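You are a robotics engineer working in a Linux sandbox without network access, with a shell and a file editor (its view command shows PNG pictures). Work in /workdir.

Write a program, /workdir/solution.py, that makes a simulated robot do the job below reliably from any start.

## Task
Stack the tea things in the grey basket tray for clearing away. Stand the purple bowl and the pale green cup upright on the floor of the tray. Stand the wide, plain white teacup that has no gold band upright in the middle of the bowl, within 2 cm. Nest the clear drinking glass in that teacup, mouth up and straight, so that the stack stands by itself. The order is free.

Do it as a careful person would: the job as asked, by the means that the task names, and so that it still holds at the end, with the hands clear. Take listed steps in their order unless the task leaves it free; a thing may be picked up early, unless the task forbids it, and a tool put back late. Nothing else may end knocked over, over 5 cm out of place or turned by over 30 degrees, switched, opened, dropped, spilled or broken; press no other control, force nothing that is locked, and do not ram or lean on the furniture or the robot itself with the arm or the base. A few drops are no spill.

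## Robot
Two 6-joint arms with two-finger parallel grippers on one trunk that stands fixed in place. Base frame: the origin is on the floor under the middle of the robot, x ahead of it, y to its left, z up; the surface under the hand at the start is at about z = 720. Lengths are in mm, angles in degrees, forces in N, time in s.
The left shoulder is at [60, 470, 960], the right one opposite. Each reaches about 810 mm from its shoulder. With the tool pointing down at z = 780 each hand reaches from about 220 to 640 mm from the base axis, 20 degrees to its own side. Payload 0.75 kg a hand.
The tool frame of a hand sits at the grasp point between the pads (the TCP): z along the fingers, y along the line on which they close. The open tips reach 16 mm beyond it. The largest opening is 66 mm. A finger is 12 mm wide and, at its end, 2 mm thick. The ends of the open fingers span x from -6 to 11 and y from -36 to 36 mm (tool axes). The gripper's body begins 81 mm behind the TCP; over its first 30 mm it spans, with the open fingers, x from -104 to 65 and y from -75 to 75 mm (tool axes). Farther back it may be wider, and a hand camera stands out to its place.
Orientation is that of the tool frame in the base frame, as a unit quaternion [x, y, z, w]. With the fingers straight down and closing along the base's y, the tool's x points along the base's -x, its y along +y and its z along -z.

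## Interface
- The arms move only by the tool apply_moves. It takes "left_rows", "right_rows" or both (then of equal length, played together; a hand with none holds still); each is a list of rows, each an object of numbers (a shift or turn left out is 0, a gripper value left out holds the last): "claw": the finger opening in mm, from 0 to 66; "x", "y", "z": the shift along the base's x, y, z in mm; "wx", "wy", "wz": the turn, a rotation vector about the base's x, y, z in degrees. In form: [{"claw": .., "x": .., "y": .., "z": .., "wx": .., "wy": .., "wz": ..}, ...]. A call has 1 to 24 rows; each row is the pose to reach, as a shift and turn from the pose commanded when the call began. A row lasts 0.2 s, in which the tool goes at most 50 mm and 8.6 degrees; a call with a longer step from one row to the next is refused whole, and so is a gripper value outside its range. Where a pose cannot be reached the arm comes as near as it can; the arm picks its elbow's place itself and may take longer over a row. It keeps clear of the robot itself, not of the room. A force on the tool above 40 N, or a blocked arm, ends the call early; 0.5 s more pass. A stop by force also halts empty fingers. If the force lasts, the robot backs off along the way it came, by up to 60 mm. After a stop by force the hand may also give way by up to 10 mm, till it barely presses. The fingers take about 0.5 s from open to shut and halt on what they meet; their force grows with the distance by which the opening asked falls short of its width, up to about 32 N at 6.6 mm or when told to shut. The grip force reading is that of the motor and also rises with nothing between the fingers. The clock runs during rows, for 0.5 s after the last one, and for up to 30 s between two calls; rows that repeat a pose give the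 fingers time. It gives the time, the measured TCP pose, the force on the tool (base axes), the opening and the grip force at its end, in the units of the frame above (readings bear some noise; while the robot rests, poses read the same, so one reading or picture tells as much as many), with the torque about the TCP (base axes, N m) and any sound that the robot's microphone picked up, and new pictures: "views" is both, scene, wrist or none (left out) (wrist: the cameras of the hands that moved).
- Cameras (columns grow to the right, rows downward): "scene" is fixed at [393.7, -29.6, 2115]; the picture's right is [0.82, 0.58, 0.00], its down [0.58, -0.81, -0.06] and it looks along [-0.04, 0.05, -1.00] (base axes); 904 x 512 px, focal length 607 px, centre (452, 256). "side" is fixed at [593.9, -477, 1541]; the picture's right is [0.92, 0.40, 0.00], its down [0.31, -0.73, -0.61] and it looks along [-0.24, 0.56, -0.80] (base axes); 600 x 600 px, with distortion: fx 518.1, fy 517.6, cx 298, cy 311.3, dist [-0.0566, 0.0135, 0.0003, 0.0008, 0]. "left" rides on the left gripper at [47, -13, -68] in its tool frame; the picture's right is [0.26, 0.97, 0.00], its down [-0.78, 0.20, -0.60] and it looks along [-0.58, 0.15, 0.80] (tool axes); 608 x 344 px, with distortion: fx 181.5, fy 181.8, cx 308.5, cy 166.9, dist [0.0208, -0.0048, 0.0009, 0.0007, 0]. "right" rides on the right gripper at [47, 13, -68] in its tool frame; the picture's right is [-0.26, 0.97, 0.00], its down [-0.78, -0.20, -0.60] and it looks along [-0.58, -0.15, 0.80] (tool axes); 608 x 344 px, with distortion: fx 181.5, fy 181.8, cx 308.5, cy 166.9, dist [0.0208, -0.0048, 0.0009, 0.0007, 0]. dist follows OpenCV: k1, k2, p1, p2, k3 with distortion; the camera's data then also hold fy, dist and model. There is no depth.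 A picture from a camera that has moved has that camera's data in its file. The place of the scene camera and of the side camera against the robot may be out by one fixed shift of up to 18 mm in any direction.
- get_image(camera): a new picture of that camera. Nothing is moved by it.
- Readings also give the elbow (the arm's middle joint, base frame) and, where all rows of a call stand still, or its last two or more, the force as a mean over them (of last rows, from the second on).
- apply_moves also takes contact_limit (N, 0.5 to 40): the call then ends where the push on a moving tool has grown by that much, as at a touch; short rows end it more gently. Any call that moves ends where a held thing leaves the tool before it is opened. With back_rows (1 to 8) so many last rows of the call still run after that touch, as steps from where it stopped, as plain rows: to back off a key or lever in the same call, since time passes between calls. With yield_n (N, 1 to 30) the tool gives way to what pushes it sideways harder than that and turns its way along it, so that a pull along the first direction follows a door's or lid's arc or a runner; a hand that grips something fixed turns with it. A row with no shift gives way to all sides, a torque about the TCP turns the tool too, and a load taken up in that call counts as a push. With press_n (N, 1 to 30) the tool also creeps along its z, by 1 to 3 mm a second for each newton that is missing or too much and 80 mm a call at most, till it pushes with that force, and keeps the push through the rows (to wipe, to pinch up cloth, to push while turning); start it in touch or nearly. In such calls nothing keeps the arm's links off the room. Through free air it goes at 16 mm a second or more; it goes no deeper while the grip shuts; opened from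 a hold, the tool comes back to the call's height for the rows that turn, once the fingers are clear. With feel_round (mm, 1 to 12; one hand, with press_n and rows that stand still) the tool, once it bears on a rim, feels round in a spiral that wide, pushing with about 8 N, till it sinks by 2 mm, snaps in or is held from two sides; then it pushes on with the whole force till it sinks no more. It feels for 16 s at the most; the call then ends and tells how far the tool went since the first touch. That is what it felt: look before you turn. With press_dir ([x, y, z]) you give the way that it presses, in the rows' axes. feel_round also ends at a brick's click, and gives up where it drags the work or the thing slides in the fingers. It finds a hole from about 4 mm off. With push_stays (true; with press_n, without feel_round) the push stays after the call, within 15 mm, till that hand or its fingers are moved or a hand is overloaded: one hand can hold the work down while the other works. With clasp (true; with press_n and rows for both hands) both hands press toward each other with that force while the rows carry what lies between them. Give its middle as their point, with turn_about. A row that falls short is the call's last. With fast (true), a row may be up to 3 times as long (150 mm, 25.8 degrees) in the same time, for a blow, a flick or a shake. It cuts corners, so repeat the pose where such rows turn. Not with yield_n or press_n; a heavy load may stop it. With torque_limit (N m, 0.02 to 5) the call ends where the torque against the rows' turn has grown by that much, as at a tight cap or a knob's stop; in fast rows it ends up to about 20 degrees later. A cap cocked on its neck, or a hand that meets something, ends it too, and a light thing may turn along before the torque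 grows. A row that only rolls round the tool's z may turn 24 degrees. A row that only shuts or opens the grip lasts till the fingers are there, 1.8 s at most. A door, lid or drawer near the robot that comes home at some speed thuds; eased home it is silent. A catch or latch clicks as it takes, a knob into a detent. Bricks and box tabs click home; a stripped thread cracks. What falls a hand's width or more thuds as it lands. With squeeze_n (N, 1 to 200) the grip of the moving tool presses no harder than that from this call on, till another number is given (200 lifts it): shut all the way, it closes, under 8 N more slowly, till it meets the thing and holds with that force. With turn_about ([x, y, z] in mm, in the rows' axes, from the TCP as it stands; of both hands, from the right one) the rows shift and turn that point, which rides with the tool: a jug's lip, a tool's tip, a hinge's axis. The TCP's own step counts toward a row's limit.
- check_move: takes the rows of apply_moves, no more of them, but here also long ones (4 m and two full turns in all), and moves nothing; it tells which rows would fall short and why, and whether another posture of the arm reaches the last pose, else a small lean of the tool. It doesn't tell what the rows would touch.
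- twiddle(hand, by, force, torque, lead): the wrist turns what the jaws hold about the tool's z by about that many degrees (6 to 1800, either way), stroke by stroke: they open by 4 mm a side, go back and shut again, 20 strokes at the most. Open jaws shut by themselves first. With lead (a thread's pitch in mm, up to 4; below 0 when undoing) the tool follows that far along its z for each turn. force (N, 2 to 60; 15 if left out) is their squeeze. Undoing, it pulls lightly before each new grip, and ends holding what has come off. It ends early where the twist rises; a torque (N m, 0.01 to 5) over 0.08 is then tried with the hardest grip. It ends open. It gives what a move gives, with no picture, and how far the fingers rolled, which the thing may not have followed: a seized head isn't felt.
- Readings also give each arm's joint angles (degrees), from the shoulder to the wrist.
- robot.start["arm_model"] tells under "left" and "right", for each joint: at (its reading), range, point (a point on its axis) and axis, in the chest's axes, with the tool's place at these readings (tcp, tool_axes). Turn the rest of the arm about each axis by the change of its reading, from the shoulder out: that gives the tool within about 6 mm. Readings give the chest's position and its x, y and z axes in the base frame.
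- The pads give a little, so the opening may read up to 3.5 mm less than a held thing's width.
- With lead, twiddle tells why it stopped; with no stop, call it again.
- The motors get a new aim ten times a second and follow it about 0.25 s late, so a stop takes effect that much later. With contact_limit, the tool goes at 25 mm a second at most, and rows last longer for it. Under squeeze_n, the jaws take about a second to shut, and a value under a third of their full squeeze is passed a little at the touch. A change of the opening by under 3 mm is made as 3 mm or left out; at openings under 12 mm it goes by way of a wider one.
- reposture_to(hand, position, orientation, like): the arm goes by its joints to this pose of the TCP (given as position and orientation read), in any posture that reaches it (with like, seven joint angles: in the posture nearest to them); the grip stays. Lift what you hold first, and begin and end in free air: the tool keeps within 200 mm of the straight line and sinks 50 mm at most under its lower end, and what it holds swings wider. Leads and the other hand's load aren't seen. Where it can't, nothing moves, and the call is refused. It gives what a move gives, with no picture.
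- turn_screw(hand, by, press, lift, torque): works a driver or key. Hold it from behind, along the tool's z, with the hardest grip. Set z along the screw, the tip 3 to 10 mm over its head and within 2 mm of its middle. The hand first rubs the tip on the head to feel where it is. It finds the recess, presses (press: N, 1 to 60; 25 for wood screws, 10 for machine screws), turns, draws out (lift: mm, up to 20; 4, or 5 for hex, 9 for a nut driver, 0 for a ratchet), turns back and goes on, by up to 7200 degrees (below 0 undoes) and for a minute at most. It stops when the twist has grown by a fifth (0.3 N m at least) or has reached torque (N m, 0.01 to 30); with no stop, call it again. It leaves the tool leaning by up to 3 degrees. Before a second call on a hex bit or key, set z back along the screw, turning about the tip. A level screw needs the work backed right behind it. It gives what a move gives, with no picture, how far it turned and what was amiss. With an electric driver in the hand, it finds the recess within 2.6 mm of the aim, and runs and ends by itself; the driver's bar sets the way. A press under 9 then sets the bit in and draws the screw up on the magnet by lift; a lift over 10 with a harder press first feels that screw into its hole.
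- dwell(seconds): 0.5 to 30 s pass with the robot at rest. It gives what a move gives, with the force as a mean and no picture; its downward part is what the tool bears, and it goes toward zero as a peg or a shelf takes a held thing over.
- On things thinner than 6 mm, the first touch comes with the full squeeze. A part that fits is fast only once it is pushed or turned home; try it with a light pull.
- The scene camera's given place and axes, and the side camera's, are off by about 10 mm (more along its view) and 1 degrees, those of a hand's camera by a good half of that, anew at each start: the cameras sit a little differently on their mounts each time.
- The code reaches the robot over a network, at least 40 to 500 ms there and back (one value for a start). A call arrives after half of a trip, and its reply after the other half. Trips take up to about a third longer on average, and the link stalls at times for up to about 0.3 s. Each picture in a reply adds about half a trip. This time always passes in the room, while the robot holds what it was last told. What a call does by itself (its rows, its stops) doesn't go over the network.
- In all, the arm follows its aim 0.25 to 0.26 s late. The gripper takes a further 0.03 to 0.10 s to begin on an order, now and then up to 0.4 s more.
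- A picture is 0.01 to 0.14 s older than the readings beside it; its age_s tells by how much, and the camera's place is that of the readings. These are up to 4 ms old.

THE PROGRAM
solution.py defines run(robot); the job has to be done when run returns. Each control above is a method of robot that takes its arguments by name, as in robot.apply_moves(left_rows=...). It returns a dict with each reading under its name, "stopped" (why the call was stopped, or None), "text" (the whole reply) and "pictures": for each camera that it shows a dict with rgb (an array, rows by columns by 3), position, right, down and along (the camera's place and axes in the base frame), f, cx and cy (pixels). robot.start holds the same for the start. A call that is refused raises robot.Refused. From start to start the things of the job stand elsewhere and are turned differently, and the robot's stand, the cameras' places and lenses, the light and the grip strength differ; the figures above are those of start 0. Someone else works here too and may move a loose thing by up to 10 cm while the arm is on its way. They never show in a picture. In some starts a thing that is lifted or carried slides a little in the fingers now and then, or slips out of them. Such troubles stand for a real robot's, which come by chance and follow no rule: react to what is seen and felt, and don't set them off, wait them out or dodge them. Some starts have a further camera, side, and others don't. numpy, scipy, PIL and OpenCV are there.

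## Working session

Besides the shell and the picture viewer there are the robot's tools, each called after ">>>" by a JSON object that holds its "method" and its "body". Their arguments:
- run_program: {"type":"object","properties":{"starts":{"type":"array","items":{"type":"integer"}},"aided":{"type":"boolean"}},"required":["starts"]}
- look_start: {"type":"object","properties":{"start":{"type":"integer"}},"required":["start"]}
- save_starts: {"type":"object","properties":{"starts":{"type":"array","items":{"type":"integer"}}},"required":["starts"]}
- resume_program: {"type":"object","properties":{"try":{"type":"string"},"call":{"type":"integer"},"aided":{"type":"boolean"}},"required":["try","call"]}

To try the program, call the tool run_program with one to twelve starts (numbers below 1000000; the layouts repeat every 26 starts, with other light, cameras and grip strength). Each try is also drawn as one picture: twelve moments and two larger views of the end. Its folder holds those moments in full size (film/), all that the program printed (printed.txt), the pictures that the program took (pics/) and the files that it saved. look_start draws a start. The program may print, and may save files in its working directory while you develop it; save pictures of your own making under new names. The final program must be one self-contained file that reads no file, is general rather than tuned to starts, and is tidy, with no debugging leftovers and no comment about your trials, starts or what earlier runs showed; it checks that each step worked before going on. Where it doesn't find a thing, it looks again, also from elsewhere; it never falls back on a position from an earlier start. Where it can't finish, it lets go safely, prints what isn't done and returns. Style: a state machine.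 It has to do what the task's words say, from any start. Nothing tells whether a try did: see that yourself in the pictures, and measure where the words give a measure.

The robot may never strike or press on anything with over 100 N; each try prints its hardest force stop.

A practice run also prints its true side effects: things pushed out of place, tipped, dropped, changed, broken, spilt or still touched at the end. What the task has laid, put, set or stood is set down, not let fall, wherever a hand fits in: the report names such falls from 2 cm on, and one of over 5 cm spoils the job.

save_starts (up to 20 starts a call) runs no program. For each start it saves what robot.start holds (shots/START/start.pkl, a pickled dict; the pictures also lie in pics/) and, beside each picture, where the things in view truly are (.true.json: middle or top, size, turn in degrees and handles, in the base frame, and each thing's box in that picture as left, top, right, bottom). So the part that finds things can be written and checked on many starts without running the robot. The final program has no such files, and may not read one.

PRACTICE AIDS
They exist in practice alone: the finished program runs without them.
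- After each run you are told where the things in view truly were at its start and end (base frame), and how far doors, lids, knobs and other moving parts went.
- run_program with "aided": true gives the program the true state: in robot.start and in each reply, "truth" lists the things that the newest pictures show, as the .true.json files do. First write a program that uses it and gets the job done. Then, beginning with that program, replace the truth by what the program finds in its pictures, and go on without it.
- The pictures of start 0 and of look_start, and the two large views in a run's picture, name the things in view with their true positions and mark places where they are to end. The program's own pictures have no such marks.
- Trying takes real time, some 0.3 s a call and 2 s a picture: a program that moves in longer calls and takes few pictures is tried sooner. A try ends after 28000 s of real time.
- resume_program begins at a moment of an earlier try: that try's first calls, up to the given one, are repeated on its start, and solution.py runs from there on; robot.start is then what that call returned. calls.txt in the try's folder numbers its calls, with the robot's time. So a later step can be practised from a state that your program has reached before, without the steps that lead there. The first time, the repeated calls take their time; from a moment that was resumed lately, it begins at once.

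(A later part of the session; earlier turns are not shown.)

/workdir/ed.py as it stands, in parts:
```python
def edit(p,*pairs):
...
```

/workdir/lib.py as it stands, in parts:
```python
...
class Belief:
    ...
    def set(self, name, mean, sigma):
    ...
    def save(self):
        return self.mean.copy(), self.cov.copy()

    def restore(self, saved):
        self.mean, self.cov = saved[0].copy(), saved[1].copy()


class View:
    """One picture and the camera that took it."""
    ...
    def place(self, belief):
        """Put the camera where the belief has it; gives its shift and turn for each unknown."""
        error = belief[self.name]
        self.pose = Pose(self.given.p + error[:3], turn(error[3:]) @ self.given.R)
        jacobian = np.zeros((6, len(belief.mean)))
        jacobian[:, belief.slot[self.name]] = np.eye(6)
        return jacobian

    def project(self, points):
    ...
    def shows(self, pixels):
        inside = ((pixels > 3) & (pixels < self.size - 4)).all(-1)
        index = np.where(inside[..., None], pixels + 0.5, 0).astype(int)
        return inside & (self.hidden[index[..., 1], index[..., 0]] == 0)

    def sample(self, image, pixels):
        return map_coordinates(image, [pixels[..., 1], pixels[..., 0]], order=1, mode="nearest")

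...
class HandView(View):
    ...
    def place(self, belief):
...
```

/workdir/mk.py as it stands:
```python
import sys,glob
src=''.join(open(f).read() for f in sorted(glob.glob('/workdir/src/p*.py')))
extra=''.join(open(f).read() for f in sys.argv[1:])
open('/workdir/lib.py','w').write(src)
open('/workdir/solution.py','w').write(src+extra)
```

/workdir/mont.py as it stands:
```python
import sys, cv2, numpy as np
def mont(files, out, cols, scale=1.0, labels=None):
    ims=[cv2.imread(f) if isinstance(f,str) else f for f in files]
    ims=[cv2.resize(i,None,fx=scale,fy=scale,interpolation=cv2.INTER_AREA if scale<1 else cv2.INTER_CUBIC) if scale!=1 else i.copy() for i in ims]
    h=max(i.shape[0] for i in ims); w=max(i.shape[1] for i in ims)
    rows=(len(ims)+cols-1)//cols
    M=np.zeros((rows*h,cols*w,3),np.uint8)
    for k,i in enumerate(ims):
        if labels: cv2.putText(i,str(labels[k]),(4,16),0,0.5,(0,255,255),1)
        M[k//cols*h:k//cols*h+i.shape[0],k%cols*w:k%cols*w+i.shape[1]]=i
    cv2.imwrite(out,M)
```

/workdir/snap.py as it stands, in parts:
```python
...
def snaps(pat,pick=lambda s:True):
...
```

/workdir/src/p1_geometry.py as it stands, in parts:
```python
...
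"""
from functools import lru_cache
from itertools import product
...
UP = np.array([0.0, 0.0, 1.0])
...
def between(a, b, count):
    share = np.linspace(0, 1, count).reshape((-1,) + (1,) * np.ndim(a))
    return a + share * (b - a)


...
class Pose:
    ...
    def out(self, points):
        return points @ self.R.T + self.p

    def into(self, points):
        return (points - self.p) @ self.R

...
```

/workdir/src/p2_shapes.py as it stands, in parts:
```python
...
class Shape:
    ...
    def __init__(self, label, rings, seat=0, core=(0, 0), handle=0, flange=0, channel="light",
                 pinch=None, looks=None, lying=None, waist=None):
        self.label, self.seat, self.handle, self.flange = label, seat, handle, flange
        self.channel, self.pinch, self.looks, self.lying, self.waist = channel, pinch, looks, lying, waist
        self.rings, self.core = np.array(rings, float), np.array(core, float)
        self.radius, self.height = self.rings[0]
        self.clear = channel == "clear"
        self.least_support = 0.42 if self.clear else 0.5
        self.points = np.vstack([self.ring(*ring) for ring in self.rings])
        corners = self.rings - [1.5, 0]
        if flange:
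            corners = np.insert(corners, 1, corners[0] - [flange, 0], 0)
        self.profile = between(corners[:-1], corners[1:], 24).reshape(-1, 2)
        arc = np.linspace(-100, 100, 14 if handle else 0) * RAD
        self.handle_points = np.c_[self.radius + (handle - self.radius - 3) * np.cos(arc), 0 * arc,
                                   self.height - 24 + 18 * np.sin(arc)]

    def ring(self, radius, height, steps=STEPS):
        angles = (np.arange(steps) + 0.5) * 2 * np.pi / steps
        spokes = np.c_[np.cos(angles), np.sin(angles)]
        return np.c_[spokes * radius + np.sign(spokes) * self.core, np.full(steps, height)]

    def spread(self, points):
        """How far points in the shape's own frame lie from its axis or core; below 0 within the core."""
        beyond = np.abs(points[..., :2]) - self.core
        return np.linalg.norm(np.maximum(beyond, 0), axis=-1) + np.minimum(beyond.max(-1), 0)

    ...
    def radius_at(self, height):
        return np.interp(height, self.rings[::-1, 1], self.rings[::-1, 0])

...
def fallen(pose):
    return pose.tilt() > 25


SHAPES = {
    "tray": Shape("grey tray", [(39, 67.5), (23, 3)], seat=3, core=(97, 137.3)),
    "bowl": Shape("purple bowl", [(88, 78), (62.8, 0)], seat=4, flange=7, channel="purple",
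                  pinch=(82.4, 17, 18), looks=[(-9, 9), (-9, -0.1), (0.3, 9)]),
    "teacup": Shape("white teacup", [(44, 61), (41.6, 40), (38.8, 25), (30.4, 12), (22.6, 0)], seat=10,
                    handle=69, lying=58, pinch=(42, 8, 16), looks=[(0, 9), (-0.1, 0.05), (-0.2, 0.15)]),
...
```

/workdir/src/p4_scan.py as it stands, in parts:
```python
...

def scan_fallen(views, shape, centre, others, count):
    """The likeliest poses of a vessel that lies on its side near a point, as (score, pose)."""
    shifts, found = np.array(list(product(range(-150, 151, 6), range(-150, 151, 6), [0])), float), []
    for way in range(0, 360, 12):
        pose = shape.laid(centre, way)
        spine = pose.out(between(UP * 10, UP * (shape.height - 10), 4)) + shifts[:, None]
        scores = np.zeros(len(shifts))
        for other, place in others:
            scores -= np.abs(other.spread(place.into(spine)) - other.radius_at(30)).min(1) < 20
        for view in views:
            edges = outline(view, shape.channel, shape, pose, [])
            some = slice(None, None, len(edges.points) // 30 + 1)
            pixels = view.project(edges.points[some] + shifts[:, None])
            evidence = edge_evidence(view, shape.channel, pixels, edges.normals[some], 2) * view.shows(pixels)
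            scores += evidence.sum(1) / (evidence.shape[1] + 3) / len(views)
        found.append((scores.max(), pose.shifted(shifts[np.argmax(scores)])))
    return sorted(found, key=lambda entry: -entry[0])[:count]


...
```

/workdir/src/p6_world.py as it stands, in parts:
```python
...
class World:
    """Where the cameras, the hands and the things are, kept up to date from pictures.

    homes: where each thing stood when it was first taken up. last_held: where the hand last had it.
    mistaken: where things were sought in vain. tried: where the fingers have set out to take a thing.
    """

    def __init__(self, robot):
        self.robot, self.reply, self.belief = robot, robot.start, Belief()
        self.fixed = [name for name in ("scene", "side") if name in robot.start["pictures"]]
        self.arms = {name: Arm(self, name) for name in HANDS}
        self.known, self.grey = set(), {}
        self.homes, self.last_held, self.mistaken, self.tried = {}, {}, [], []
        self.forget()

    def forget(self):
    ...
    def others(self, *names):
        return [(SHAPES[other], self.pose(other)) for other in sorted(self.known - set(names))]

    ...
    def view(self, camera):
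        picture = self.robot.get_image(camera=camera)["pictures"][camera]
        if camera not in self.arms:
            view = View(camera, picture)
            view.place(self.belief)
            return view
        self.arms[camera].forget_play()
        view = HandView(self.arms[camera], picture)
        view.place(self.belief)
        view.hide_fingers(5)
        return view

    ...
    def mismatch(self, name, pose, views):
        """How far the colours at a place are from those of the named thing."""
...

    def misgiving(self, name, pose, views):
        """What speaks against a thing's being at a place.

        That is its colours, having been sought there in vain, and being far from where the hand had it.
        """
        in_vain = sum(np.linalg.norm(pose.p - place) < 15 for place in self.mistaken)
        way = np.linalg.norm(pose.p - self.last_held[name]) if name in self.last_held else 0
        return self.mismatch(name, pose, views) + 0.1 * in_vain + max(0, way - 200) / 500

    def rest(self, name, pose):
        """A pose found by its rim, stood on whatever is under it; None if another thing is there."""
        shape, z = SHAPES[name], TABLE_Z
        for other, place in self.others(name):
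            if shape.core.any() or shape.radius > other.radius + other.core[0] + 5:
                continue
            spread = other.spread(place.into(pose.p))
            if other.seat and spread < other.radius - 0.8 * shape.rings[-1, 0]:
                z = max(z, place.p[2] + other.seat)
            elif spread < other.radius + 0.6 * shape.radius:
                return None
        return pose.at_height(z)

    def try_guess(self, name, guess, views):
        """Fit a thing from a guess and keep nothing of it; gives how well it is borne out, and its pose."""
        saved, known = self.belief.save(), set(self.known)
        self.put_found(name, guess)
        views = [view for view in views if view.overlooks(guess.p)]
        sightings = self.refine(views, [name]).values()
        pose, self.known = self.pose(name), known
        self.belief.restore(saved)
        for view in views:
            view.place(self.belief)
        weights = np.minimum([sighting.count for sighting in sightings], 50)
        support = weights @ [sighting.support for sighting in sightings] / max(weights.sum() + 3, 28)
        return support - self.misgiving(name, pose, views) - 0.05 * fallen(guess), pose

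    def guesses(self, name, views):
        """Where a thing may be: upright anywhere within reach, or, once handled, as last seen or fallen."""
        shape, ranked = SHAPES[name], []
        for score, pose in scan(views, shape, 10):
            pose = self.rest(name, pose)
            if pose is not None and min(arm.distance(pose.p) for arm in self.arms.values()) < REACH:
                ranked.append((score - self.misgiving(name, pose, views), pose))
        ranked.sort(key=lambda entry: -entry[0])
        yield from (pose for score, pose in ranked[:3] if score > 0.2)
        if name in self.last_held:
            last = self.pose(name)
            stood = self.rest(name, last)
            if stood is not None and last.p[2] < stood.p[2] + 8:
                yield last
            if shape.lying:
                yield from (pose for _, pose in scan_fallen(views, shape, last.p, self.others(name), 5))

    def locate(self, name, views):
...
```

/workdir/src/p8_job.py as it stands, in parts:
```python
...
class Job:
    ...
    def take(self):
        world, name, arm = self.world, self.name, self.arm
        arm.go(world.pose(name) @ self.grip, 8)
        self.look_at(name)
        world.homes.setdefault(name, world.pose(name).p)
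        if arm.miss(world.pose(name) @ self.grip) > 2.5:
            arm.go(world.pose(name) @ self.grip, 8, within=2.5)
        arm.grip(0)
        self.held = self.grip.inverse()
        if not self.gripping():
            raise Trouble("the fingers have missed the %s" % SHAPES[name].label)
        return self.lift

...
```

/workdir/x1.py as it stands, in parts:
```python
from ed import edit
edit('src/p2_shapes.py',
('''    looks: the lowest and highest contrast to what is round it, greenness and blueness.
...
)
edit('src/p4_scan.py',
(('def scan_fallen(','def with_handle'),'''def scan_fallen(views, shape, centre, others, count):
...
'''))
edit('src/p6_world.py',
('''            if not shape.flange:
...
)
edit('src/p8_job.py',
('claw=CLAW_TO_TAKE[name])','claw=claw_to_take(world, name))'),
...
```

View /workdir/runs/028_start3/film.png

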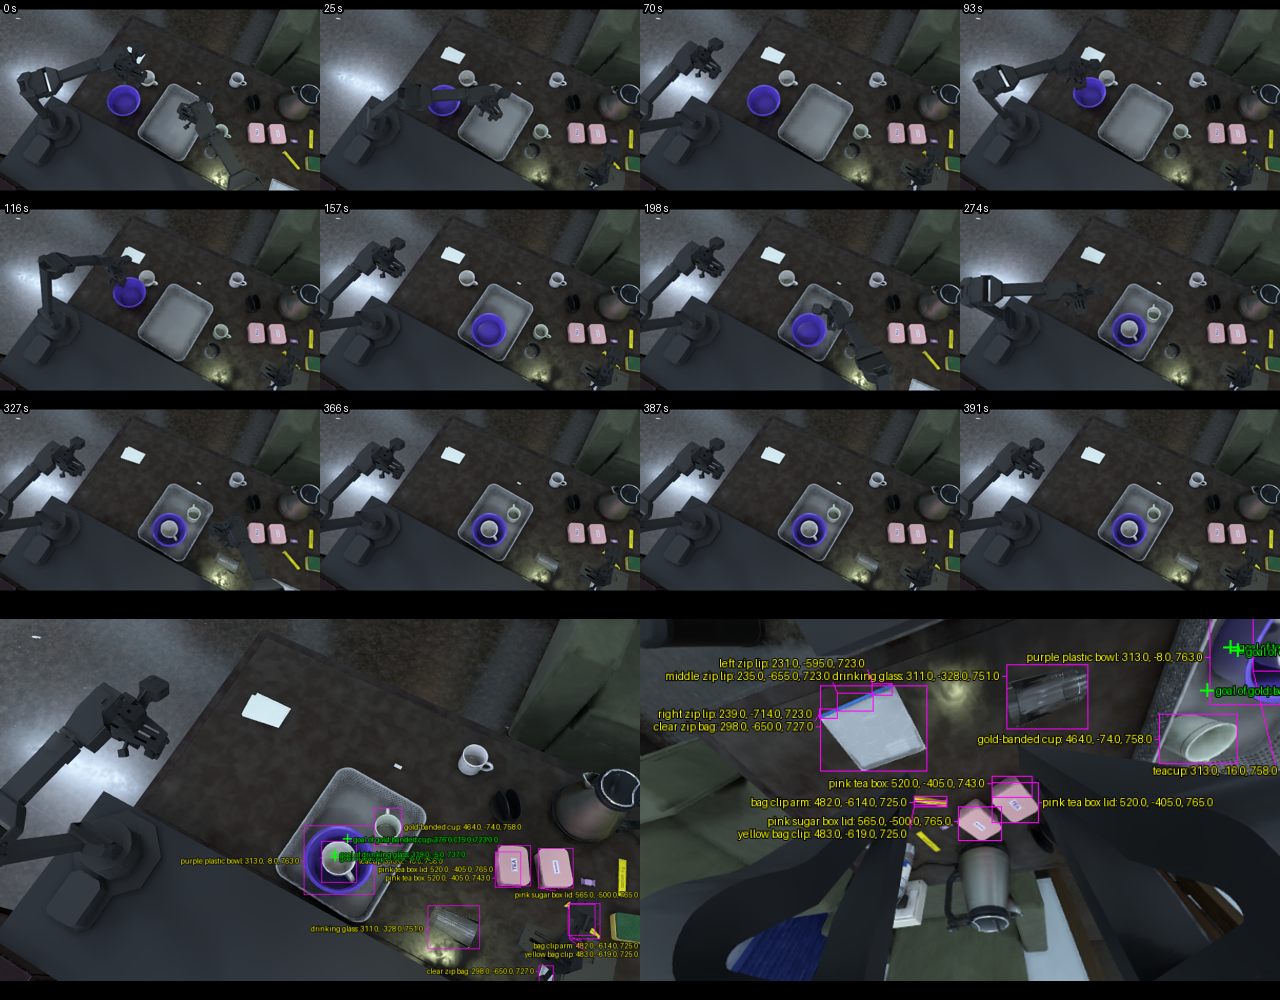

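```bash
cd /workdir && cat > k6.py <<'EOF'
from snap import *
import os
RUNS=['026_start%d'%s for s in (45,2,3,4,5)]+['019_start29']+['028_start%d'%s for s in (45,1,3,5)]
def data(runs=RUNS):
    for run in runs:
        t=open('runs/%s/trace.txt'%run).read().split('\n'); i0=[int(l.split()[0]) for l in t if 'STAGED' in l][0]
        V=[];B={}
        for s,w,v in snaps(run+'/',lambda s:s['i']>i0 or s['camera'] in('scene','side')):
            if s['i']<i0: B[v.name]=v; continue
            if V and V[-1][1].name in('scene','side') and v.name!='side': 
                break
            V.append((s,v)); saved=(w.belief.save(),set(w.known))
        w.belief.restore(saved[0]); w.known=saved[1]
        for _,v in V: v.place(w.belief)
        yield run,w,V,B
if __name__=='__main__':
    ims=[]
    for run,w,V,B in data():
        T=np.array(V[-1][0]['truth']['glass']['centre'],float)
        print(run,[v.name for _,v in V],T,V[-1][0]['truth']['glass']['tilt'])
        for s,v in V:
            if v.name in B:
                d=v.channels['clear']-B[v.name].channels['clear']; u=v.project(T)
                print('   ',v.name,'med %.1f mad %.1f'%(np.median(d),np.median(np.abs(d-np.median(d)))))
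                im=np.clip(128+4*d,0,255).astype(np.uint8); im=cv2.getRectSubPix(im,(200,200),(float(u[0]),float(u[1])))
                ims.append(cv2.cvtColor(im,cv2.COLOR_GRAY2BGR))
    mont(ims,'v/k6.png',6)
EOF
python3 k6.py
```

```text
026_start45 ['right', 'right', 'right', 'right', 'right', 'right', 'right', 'scene', 'side'] [233.0 -213.0 750.0] 85
    scene med 0.0 mad 1.5
    side med 0.0 mad 1.0
026_start2 ['right', 'right', 'right', 'right', 'right', 'right', 'right', 'scene', 'side'] [338.0 -321.0 751.0] 84
    scene med 0.0 mad 0.6
    side med -0.0 mad 0.6
026_start3 ['right', 'right', 'right', 'right', 'right', 'right', 'right', 'scene', 'side'] [275.0 -316.0 751.0] 84
    scene med -0.0 mad 2.0
    side med 0.0 mad 0.6
026_start4 ['right', 'right', 'right', 'right', 'right', 'right', 'right', 'scene', 'side'] [251.0 -246.0 751.0] 84
    scene med 0.0 mad 0.5
    side med 0.0 mad 0.6
026_start5 ['right', 'right', 'right', 'right', 'right', 'right', 'right', 'scene', 'side'] [274.0 -316.0 751.0] 84
    scene med 0.0 mad 1.2
    side med 0.0 mad 0.8
019_start29 ['right', 'right', 'scene', 'side'] [303.0 -205.0 751.0] 84
    scene med 0.0 mad 1.0
    side med 0.0 mad 1.0
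028_start45 ['right', 'right', 'scene', 'side'] [252.0 -170.0 751.0] 84
    scene med 0.0 mad 1.4
    side med 0.0 mad 0.9
028_start1 ['right', 'right', 'scene', 'side'] [410.0 -221.0 751.0] 84
    scene med 0.0 mad 1.6
    side med 0.0 mad 0.6
028_start3 ['right', 'right', 'scene', 'side'] [311.0 -328.0 751.0] 84
    scene med -0.0 mad 2.0
    side med 0.0 mad 0.6
028_start5 ['right', 'right', 'scene', 'side'] [407.0 -235.0 751.0] 84
    scene med 0.0 mad 1.2
    side med 0.0 mad 0.8
```

View /workdir/v/k6.png

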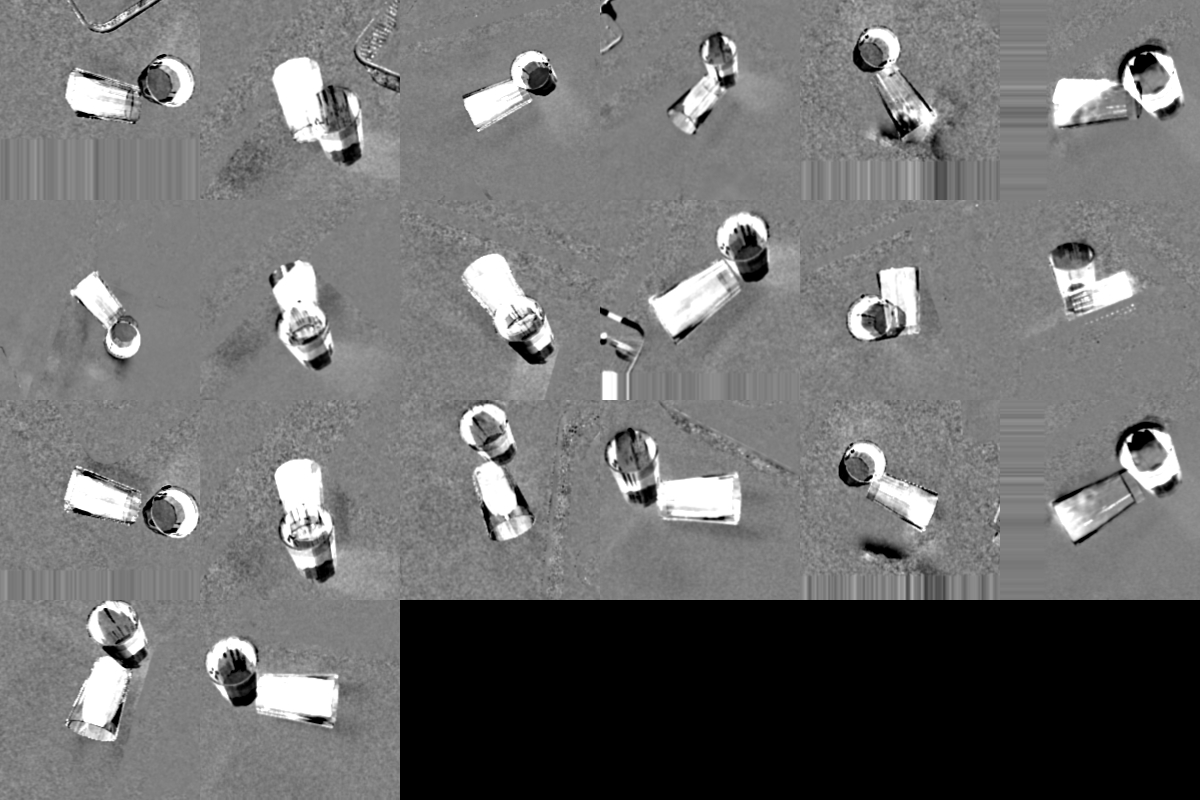

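```bash
cd /workdir && cp -r src old/src_028 && cat ed.py && cat > /tmp/e.py <<'EOF'
import sys; sys.path.insert(0,'/workdir')
from ed import edit
edit('src/p2_shapes.py',
('''        corners = self.rings - [1.5, 0]
''','''        self.bulk = np.vstack([self.ring(0.6 * self.radius_at(height), height, 5)
                               for height in np.linspace(10, self.height - 10, 4)])
        corners = self.rings - [1.5, 0]
'''))
edit('src/p4_scan.py',
('''def scan_fallen(views, shape, centre, others, count):
    """The likeliest poses of a vessel that lies on its side near a point, as (score, pose)."""
''','''def scan_fallen(views, shape, centre, doubt, count):
    """The likeliest poses of a vessel that lies on its side near a point, as (score, pose).

    doubt tells what speaks against the vessel's filling each set of points.
    """
'''),
('''        spine = pose.out(between(UP * 10, UP * (shape.height - 10), 4)) + shifts[:, None]
        scores = np.zeros(len(shifts))
        for other, place in others:
            scores -= np.abs(other.spread(place.into(spine)) - other.radius_at(30)).min(1) < 20
''','''        scores = -doubt(pose.out(shape.bulk) + shifts[:, None])
'''))
edit('src/p6_world.py',
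('''    homes: where each thing stood when it was first taken up. last_held: where the hand last had it.
''','''    homes: where each thing stood when it was first taken up. last_held: where the hand last had it.
    latest: the fixed cameras' newest pictures. backdrops: those from before each thing was first taken up.
'''),
('''        self.homes, self.last_held, self.mistaken, self.tried = {}, {}, [], []
''','''        self.homes, self.last_held, self.mistaken, self.tried = {}, {}, [], []
        self.latest, self.backdrops = {}, {}
'''),
('''            view = View(camera, picture)
''','''            view = self.latest[camera] = View(camera, picture)
'''),
('''    def misgiving(self, name, pose, views):
        """What speaks against a thing's being at a place.

        That is its colours, having been sought there in vain, and being far from where the hand had it.
        """
        in_vain = sum(np.linalg.norm(pose.p - place) < 15 for place in self.mistaken)
        way = np.linalg.norm(pose.p - self.last_held[name]) if name in self.last_held else 0
        return self.mismatch(name, pose, views) + 0.1 * in_vain + max(0, way - 200) / 500
''','''    def misgiving(self, name, pose, views):
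        """What speaks against a thing's being at a place.

        That is its colours, having been sought there in vain, and being far from where the hand had it.
        """
        in_vain = sum(np.linalg.norm(pose.p - place) < 15 for place in self.mistaken)
        way = np.linalg.norm(pose.p - self.last_held[name]) if name in self.last_held else 0
        lying = self.doubt_lying(name, pose.out(SHAPES[name].bulk)) if fallen(pose) else 0
        return self.mismatch(name, pose, views) + 0.1 * in_vain + max(0, way - 200) / 500 + lying

    def doubt_lying(self, name, points):
        """What speaks against a fallen thing's filling a set of points.

        That is another vessel's wall running through them, or the fixed cameras seeing no change there.
        """
        doubt, same, shown = 0, 0, 1
        for shape, pose in self.others(name):
            doubt += 0.3 * (np.abs(shape.spread(pose.into(points)) - shape.radius_at(30)).min(-1) < 3)
        for before in self.backdrops.get(name, ()):
            now = self.latest[before.name]
            pixels = now.project(points)
            change = np.abs(now.sample(now.channels["clear"] - before.channels["clear"], pixels))
            same += (now.shows(pixels) & (change < 7)).sum(-1)
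            shown += now.shows(pixels).sum(-1)
        return doubt + 0.5 * np.maximum(same / shown - 0.25, 0)
'''),
('''        return support - self.misgiving(name, pose, views) - 0.05 * fallen(guess), pose
''','''        return support - self.misgiving(name, pose, views), pose
'''),
('''                yield from (pose for _, pose in scan_fallen(views, shape, last.p, self.others(name), 5))
''','''                yield from scan_fallen(views, shape, last.p, partial(self.doubt_lying, name), 5)
'''))
edit('src/p4_scan.py',
('''    """The likeliest poses of a vessel that lies on its side near a point, as (score, pose).
''','''    """The likeliest poses of a vessel that lies on its side near a point.
'''),
('''    return sorted(found, key=lambda entry: -entry[0])[:count]
''','''    return [pose for _, pose in sorted(found, key=lambda entry: -entry[0])[:count]]
'''))
edit('src/p1_geometry.py',('from functools import lru_cache','from functools import lru_cache, partial'))
edit('src/p8_job.py',
('''        world.homes.setdefault(name, world.pose(name).p)
''','''        world.homes.setdefault(name, world.pose(name).p)
        world.backdrops.setdefault(name, list(world.latest.values()))
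'''))
EOF
python3 /tmp/e.py && python3 mk.py && cat > k7.py <<'EOF'
from k6 import *
import time
for run,w,V,B in data():
    name='glass'; w.known.discard(name); w.last_held[name]=w.pose(name).p
    T=np.array(V[-1][0]['truth'][name]['centre'],float)
    allv=[v for _,v in V]; base=allv[:2]+allv[-2:]
    for vs in (base,base[:3]):
        w.latest={v.name:v for v in vs if v.name in B}; w.backdrops[name]=[B[k] for k in w.latest]
        t=time.process_time(); out=[]
        for g in w.guesses(name,vs):
            sup,p=w.try_guess(name,g,vs); out.append((sup,p,g))
        print(run,len(vs),T,'%.0fs'%(time.process_time()-t),' | '.join('%.2f%s d%.0f m%.2f'%(sup,'F' if fallen(p) else 'U',np.linalg.norm((p.out(UP*54)-T)[:2]),w.misgiving(name,p,vs)) for sup,p,g in out))
EOF
python3 k7.py
```

```text
def edit(p,*pairs):
    s=open(p).read()
    for a,b in pairs:
        if isinstance(a,tuple):
            i=s.index(a[0]); j=s.index(a[1],i) if a[1] else len(s); s=s[:i]+b+s[j:]
        else:
            assert s.count(a)==1,(p,a,s.count(a)); s=s.replace(a,b)
    open(p,'w').write(s)
026_start45 4 [233.0 -213.0 750.0] 5s 0.15U d97 m0.00 | 0.71F d6 m0.00 | 0.71F d6 m0.00 | 0.39F d7 m0.00 | 0.65F d5 m0.00 | 0.65F d5 m0.00
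026_start45 3 [233.0 -213.0 750.0] 4s 0.17U d99 m0.00 | 0.69F d6 m0.00 | 0.70F d6 m0.00 | 0.48F d2 m0.00 | 0.39F d9 m0.00 | 0.43F d13 m0.00
026_start2 4 [338.0 -321.0 751.0] 5s 0.25U d326 m0.14 | 0.07U d98 m0.00 | 0.59F d4 m0.00 | 0.60F d4 m0.00 | 0.40F d5 m0.00 | 0.47F d7 m0.00 | 0.30F d10 m0.00
026_start2 3 [338.0 -321.0 751.0] 4s 0.10U d79 m0.00 | 0.62F d3 m0.00 | 0.63F d3 m0.00 | 0.42F d5 m0.00 | 0.41F d5 m0.00 | 0.44F d6 m0.00
026_start3 4 [275.0 -316.0 751.0] 6s 0.26U d213 m0.00 | 0.22U d304 m0.05 | 0.12U d93 m0.00 | 0.74F d4 m0.01 | 0.78F d4 m0.00 | 0.42F d8 m0.06 | 0.48F d3 m0.01 | 0.46F d3 m0.03
026_start3 3 [275.0 -316.0 751.0] 4s 0.36U d226 m0.00 | 0.13U d92 m0.00 | 0.69F d4 m0.00 | 0.76F d5 m0.00 | 0.42F d2 m0.00 | 0.45F d9 m0.02 | 0.41F d3 m0.00
026_start4 4 [251.0 -246.0 751.0] 6s 0.20U d225 m0.08 | 0.12U d290 m0.01 | 0.13U d91 m0.00 | 0.52F d4 m0.00 | 0.49F d3 m0.00 | 0.47F d3 m0.00 | 0.34F d6 m0.00 | 0.51F d2 m0.00
026_start4 3 [251.0 -246.0 751.0] 4s 0.32U d170 m0.01 | 0.05U d227 m0.27 | 0.12U d85 m0.05 | 0.54F d5 m0.00 | 0.61F d3 m0.00 | 0.48F d3 m0.00 | 0.56F d7 m0.00 | 0.44F d3 m0.00
026_start5 4 [274.0 -316.0 751.0] 5s 0.11U d89 m0.00 | 0.69F d5 m0.00 | 0.73F d5 m0.00 | 0.35F d17 m0.00 | 0.71F d5 m0.00 | 0.43F d8 m0.00
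026_start5 3 [274.0 -316.0 751.0] 4s 0.05U d87 m0.08 | 0.77F d5 m0.00 | 0.78F d5 m0.00 | 0.47F d7 m0.00 | 0.80F d5 m0.00 | 0.43F d8 m0.00
019_start29 4 [303.0 -205.0 751.0] 5s 0.34U d245 m0.01 | 0.23U d213 m0.17 | 0.71F d6 m0.00 | 0.67F d6 m0.00 | 0.34F d8 m0.00 | 0.62F d4 m0.00 | 0.39F d9 m0.00
019_start29 3 [303.0 -205.0 751.0] 4s 0.31U d214 m0.21 | 0.36U d123 m0.02 | 0.75F d4 m0.00 | 0.69F d5 m0.00 | 0.41F d18 m0.00 | 0.53F d5 m0.00 | 0.43F d6 m0.00
028_start45 4 [252.0 -170.0 751.0] 5s 0.74F d6 m0.00 | 0.74F d6 m0.00 | 0.73F d5 m0.00 | 0.47F d8 m0.00 | 0.33F d25 m0.00
028_start45 3 [252.0 -170.0 751.0] 3s 0.72F d5 m0.00 | 0.51F d10 m0.00 | 0.54F d11 m0.00 | 0.71F d5 m0.00 | 0.32F d12 m0.00
028_start1 4 [410.0 -221.0 751.0] 4s 0.75F d2 m0.00 | 0.74F d2 m0.00 | 0.48F d4 m0.00 | 0.45F d3 m0.00 | 0.53F d3 m0.00
028_start1 3 [410.0 -221.0 751.0] 3s 0.77F d3 m0.00 | 0.76F d3 m0.00 | 0.43F d6 m0.00 | 0.45F d4 m0.00 | 0.50F d6 m0.00
028_start3 4 [311.0 -328.0 751.0] 5s 0.22U d317 m0.06 | 0.49F d1 m0.01 | 0.49F d3 m0.00 | 0.50F d2 m0.00 | 0.41F d2 m0.00 | 0.52F d1 m0.00
028_start3 3 [311.0 -328.0 751.0] 4s 0.37U d247 m0.00 | 0.68F d5 m0.00 | 0.30F d15 m0.00 | 0.40F d4 m0.00 | 0.64F d5 m0.00 | 0.39F d10 m0.00
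028_start5 4 [407.0 -235.0 751.0] 4s 0.75F d6 m0.00 | 0.78F d5 m0.00 | 0.79F d5 m0.00 | 0.52F d14 m0.00 | 0.49F d7 m0.00
028_start5 3 [407.0 -235.0 751.0] 3s 0.71F d6 m0.00 | 0.72F d5 m0.00 | 0.46F d12 m0.00 | 0.79F d5 m0.00 | 0.54F d7 m0.00
```

```bash
cd /workdir && cat > /tmp/e.py <<'EOF'
import sys; sys.path.insert(0,'/workdir')
from ed import edit
edit('src/p6_world.py',
('''            doubt += 0.3 * (np.abs(shape.spread(pose.into(points)) - shape.radius_at(30)).min(-1) < 3)
''','''            gaps = shape.spread(pose.into(points)) - shape.radius_at(30)
            doubt += 0.3 * (gaps.min(-1) * gaps.max(-1) < 0)
'''))
EOF
python3 /tmp/e.py && python3 mk.py devtools.py topple.py && python3 -c "import ast;ast.parse(open('solution.py').read())" && echo ok
```

```text
ok
```

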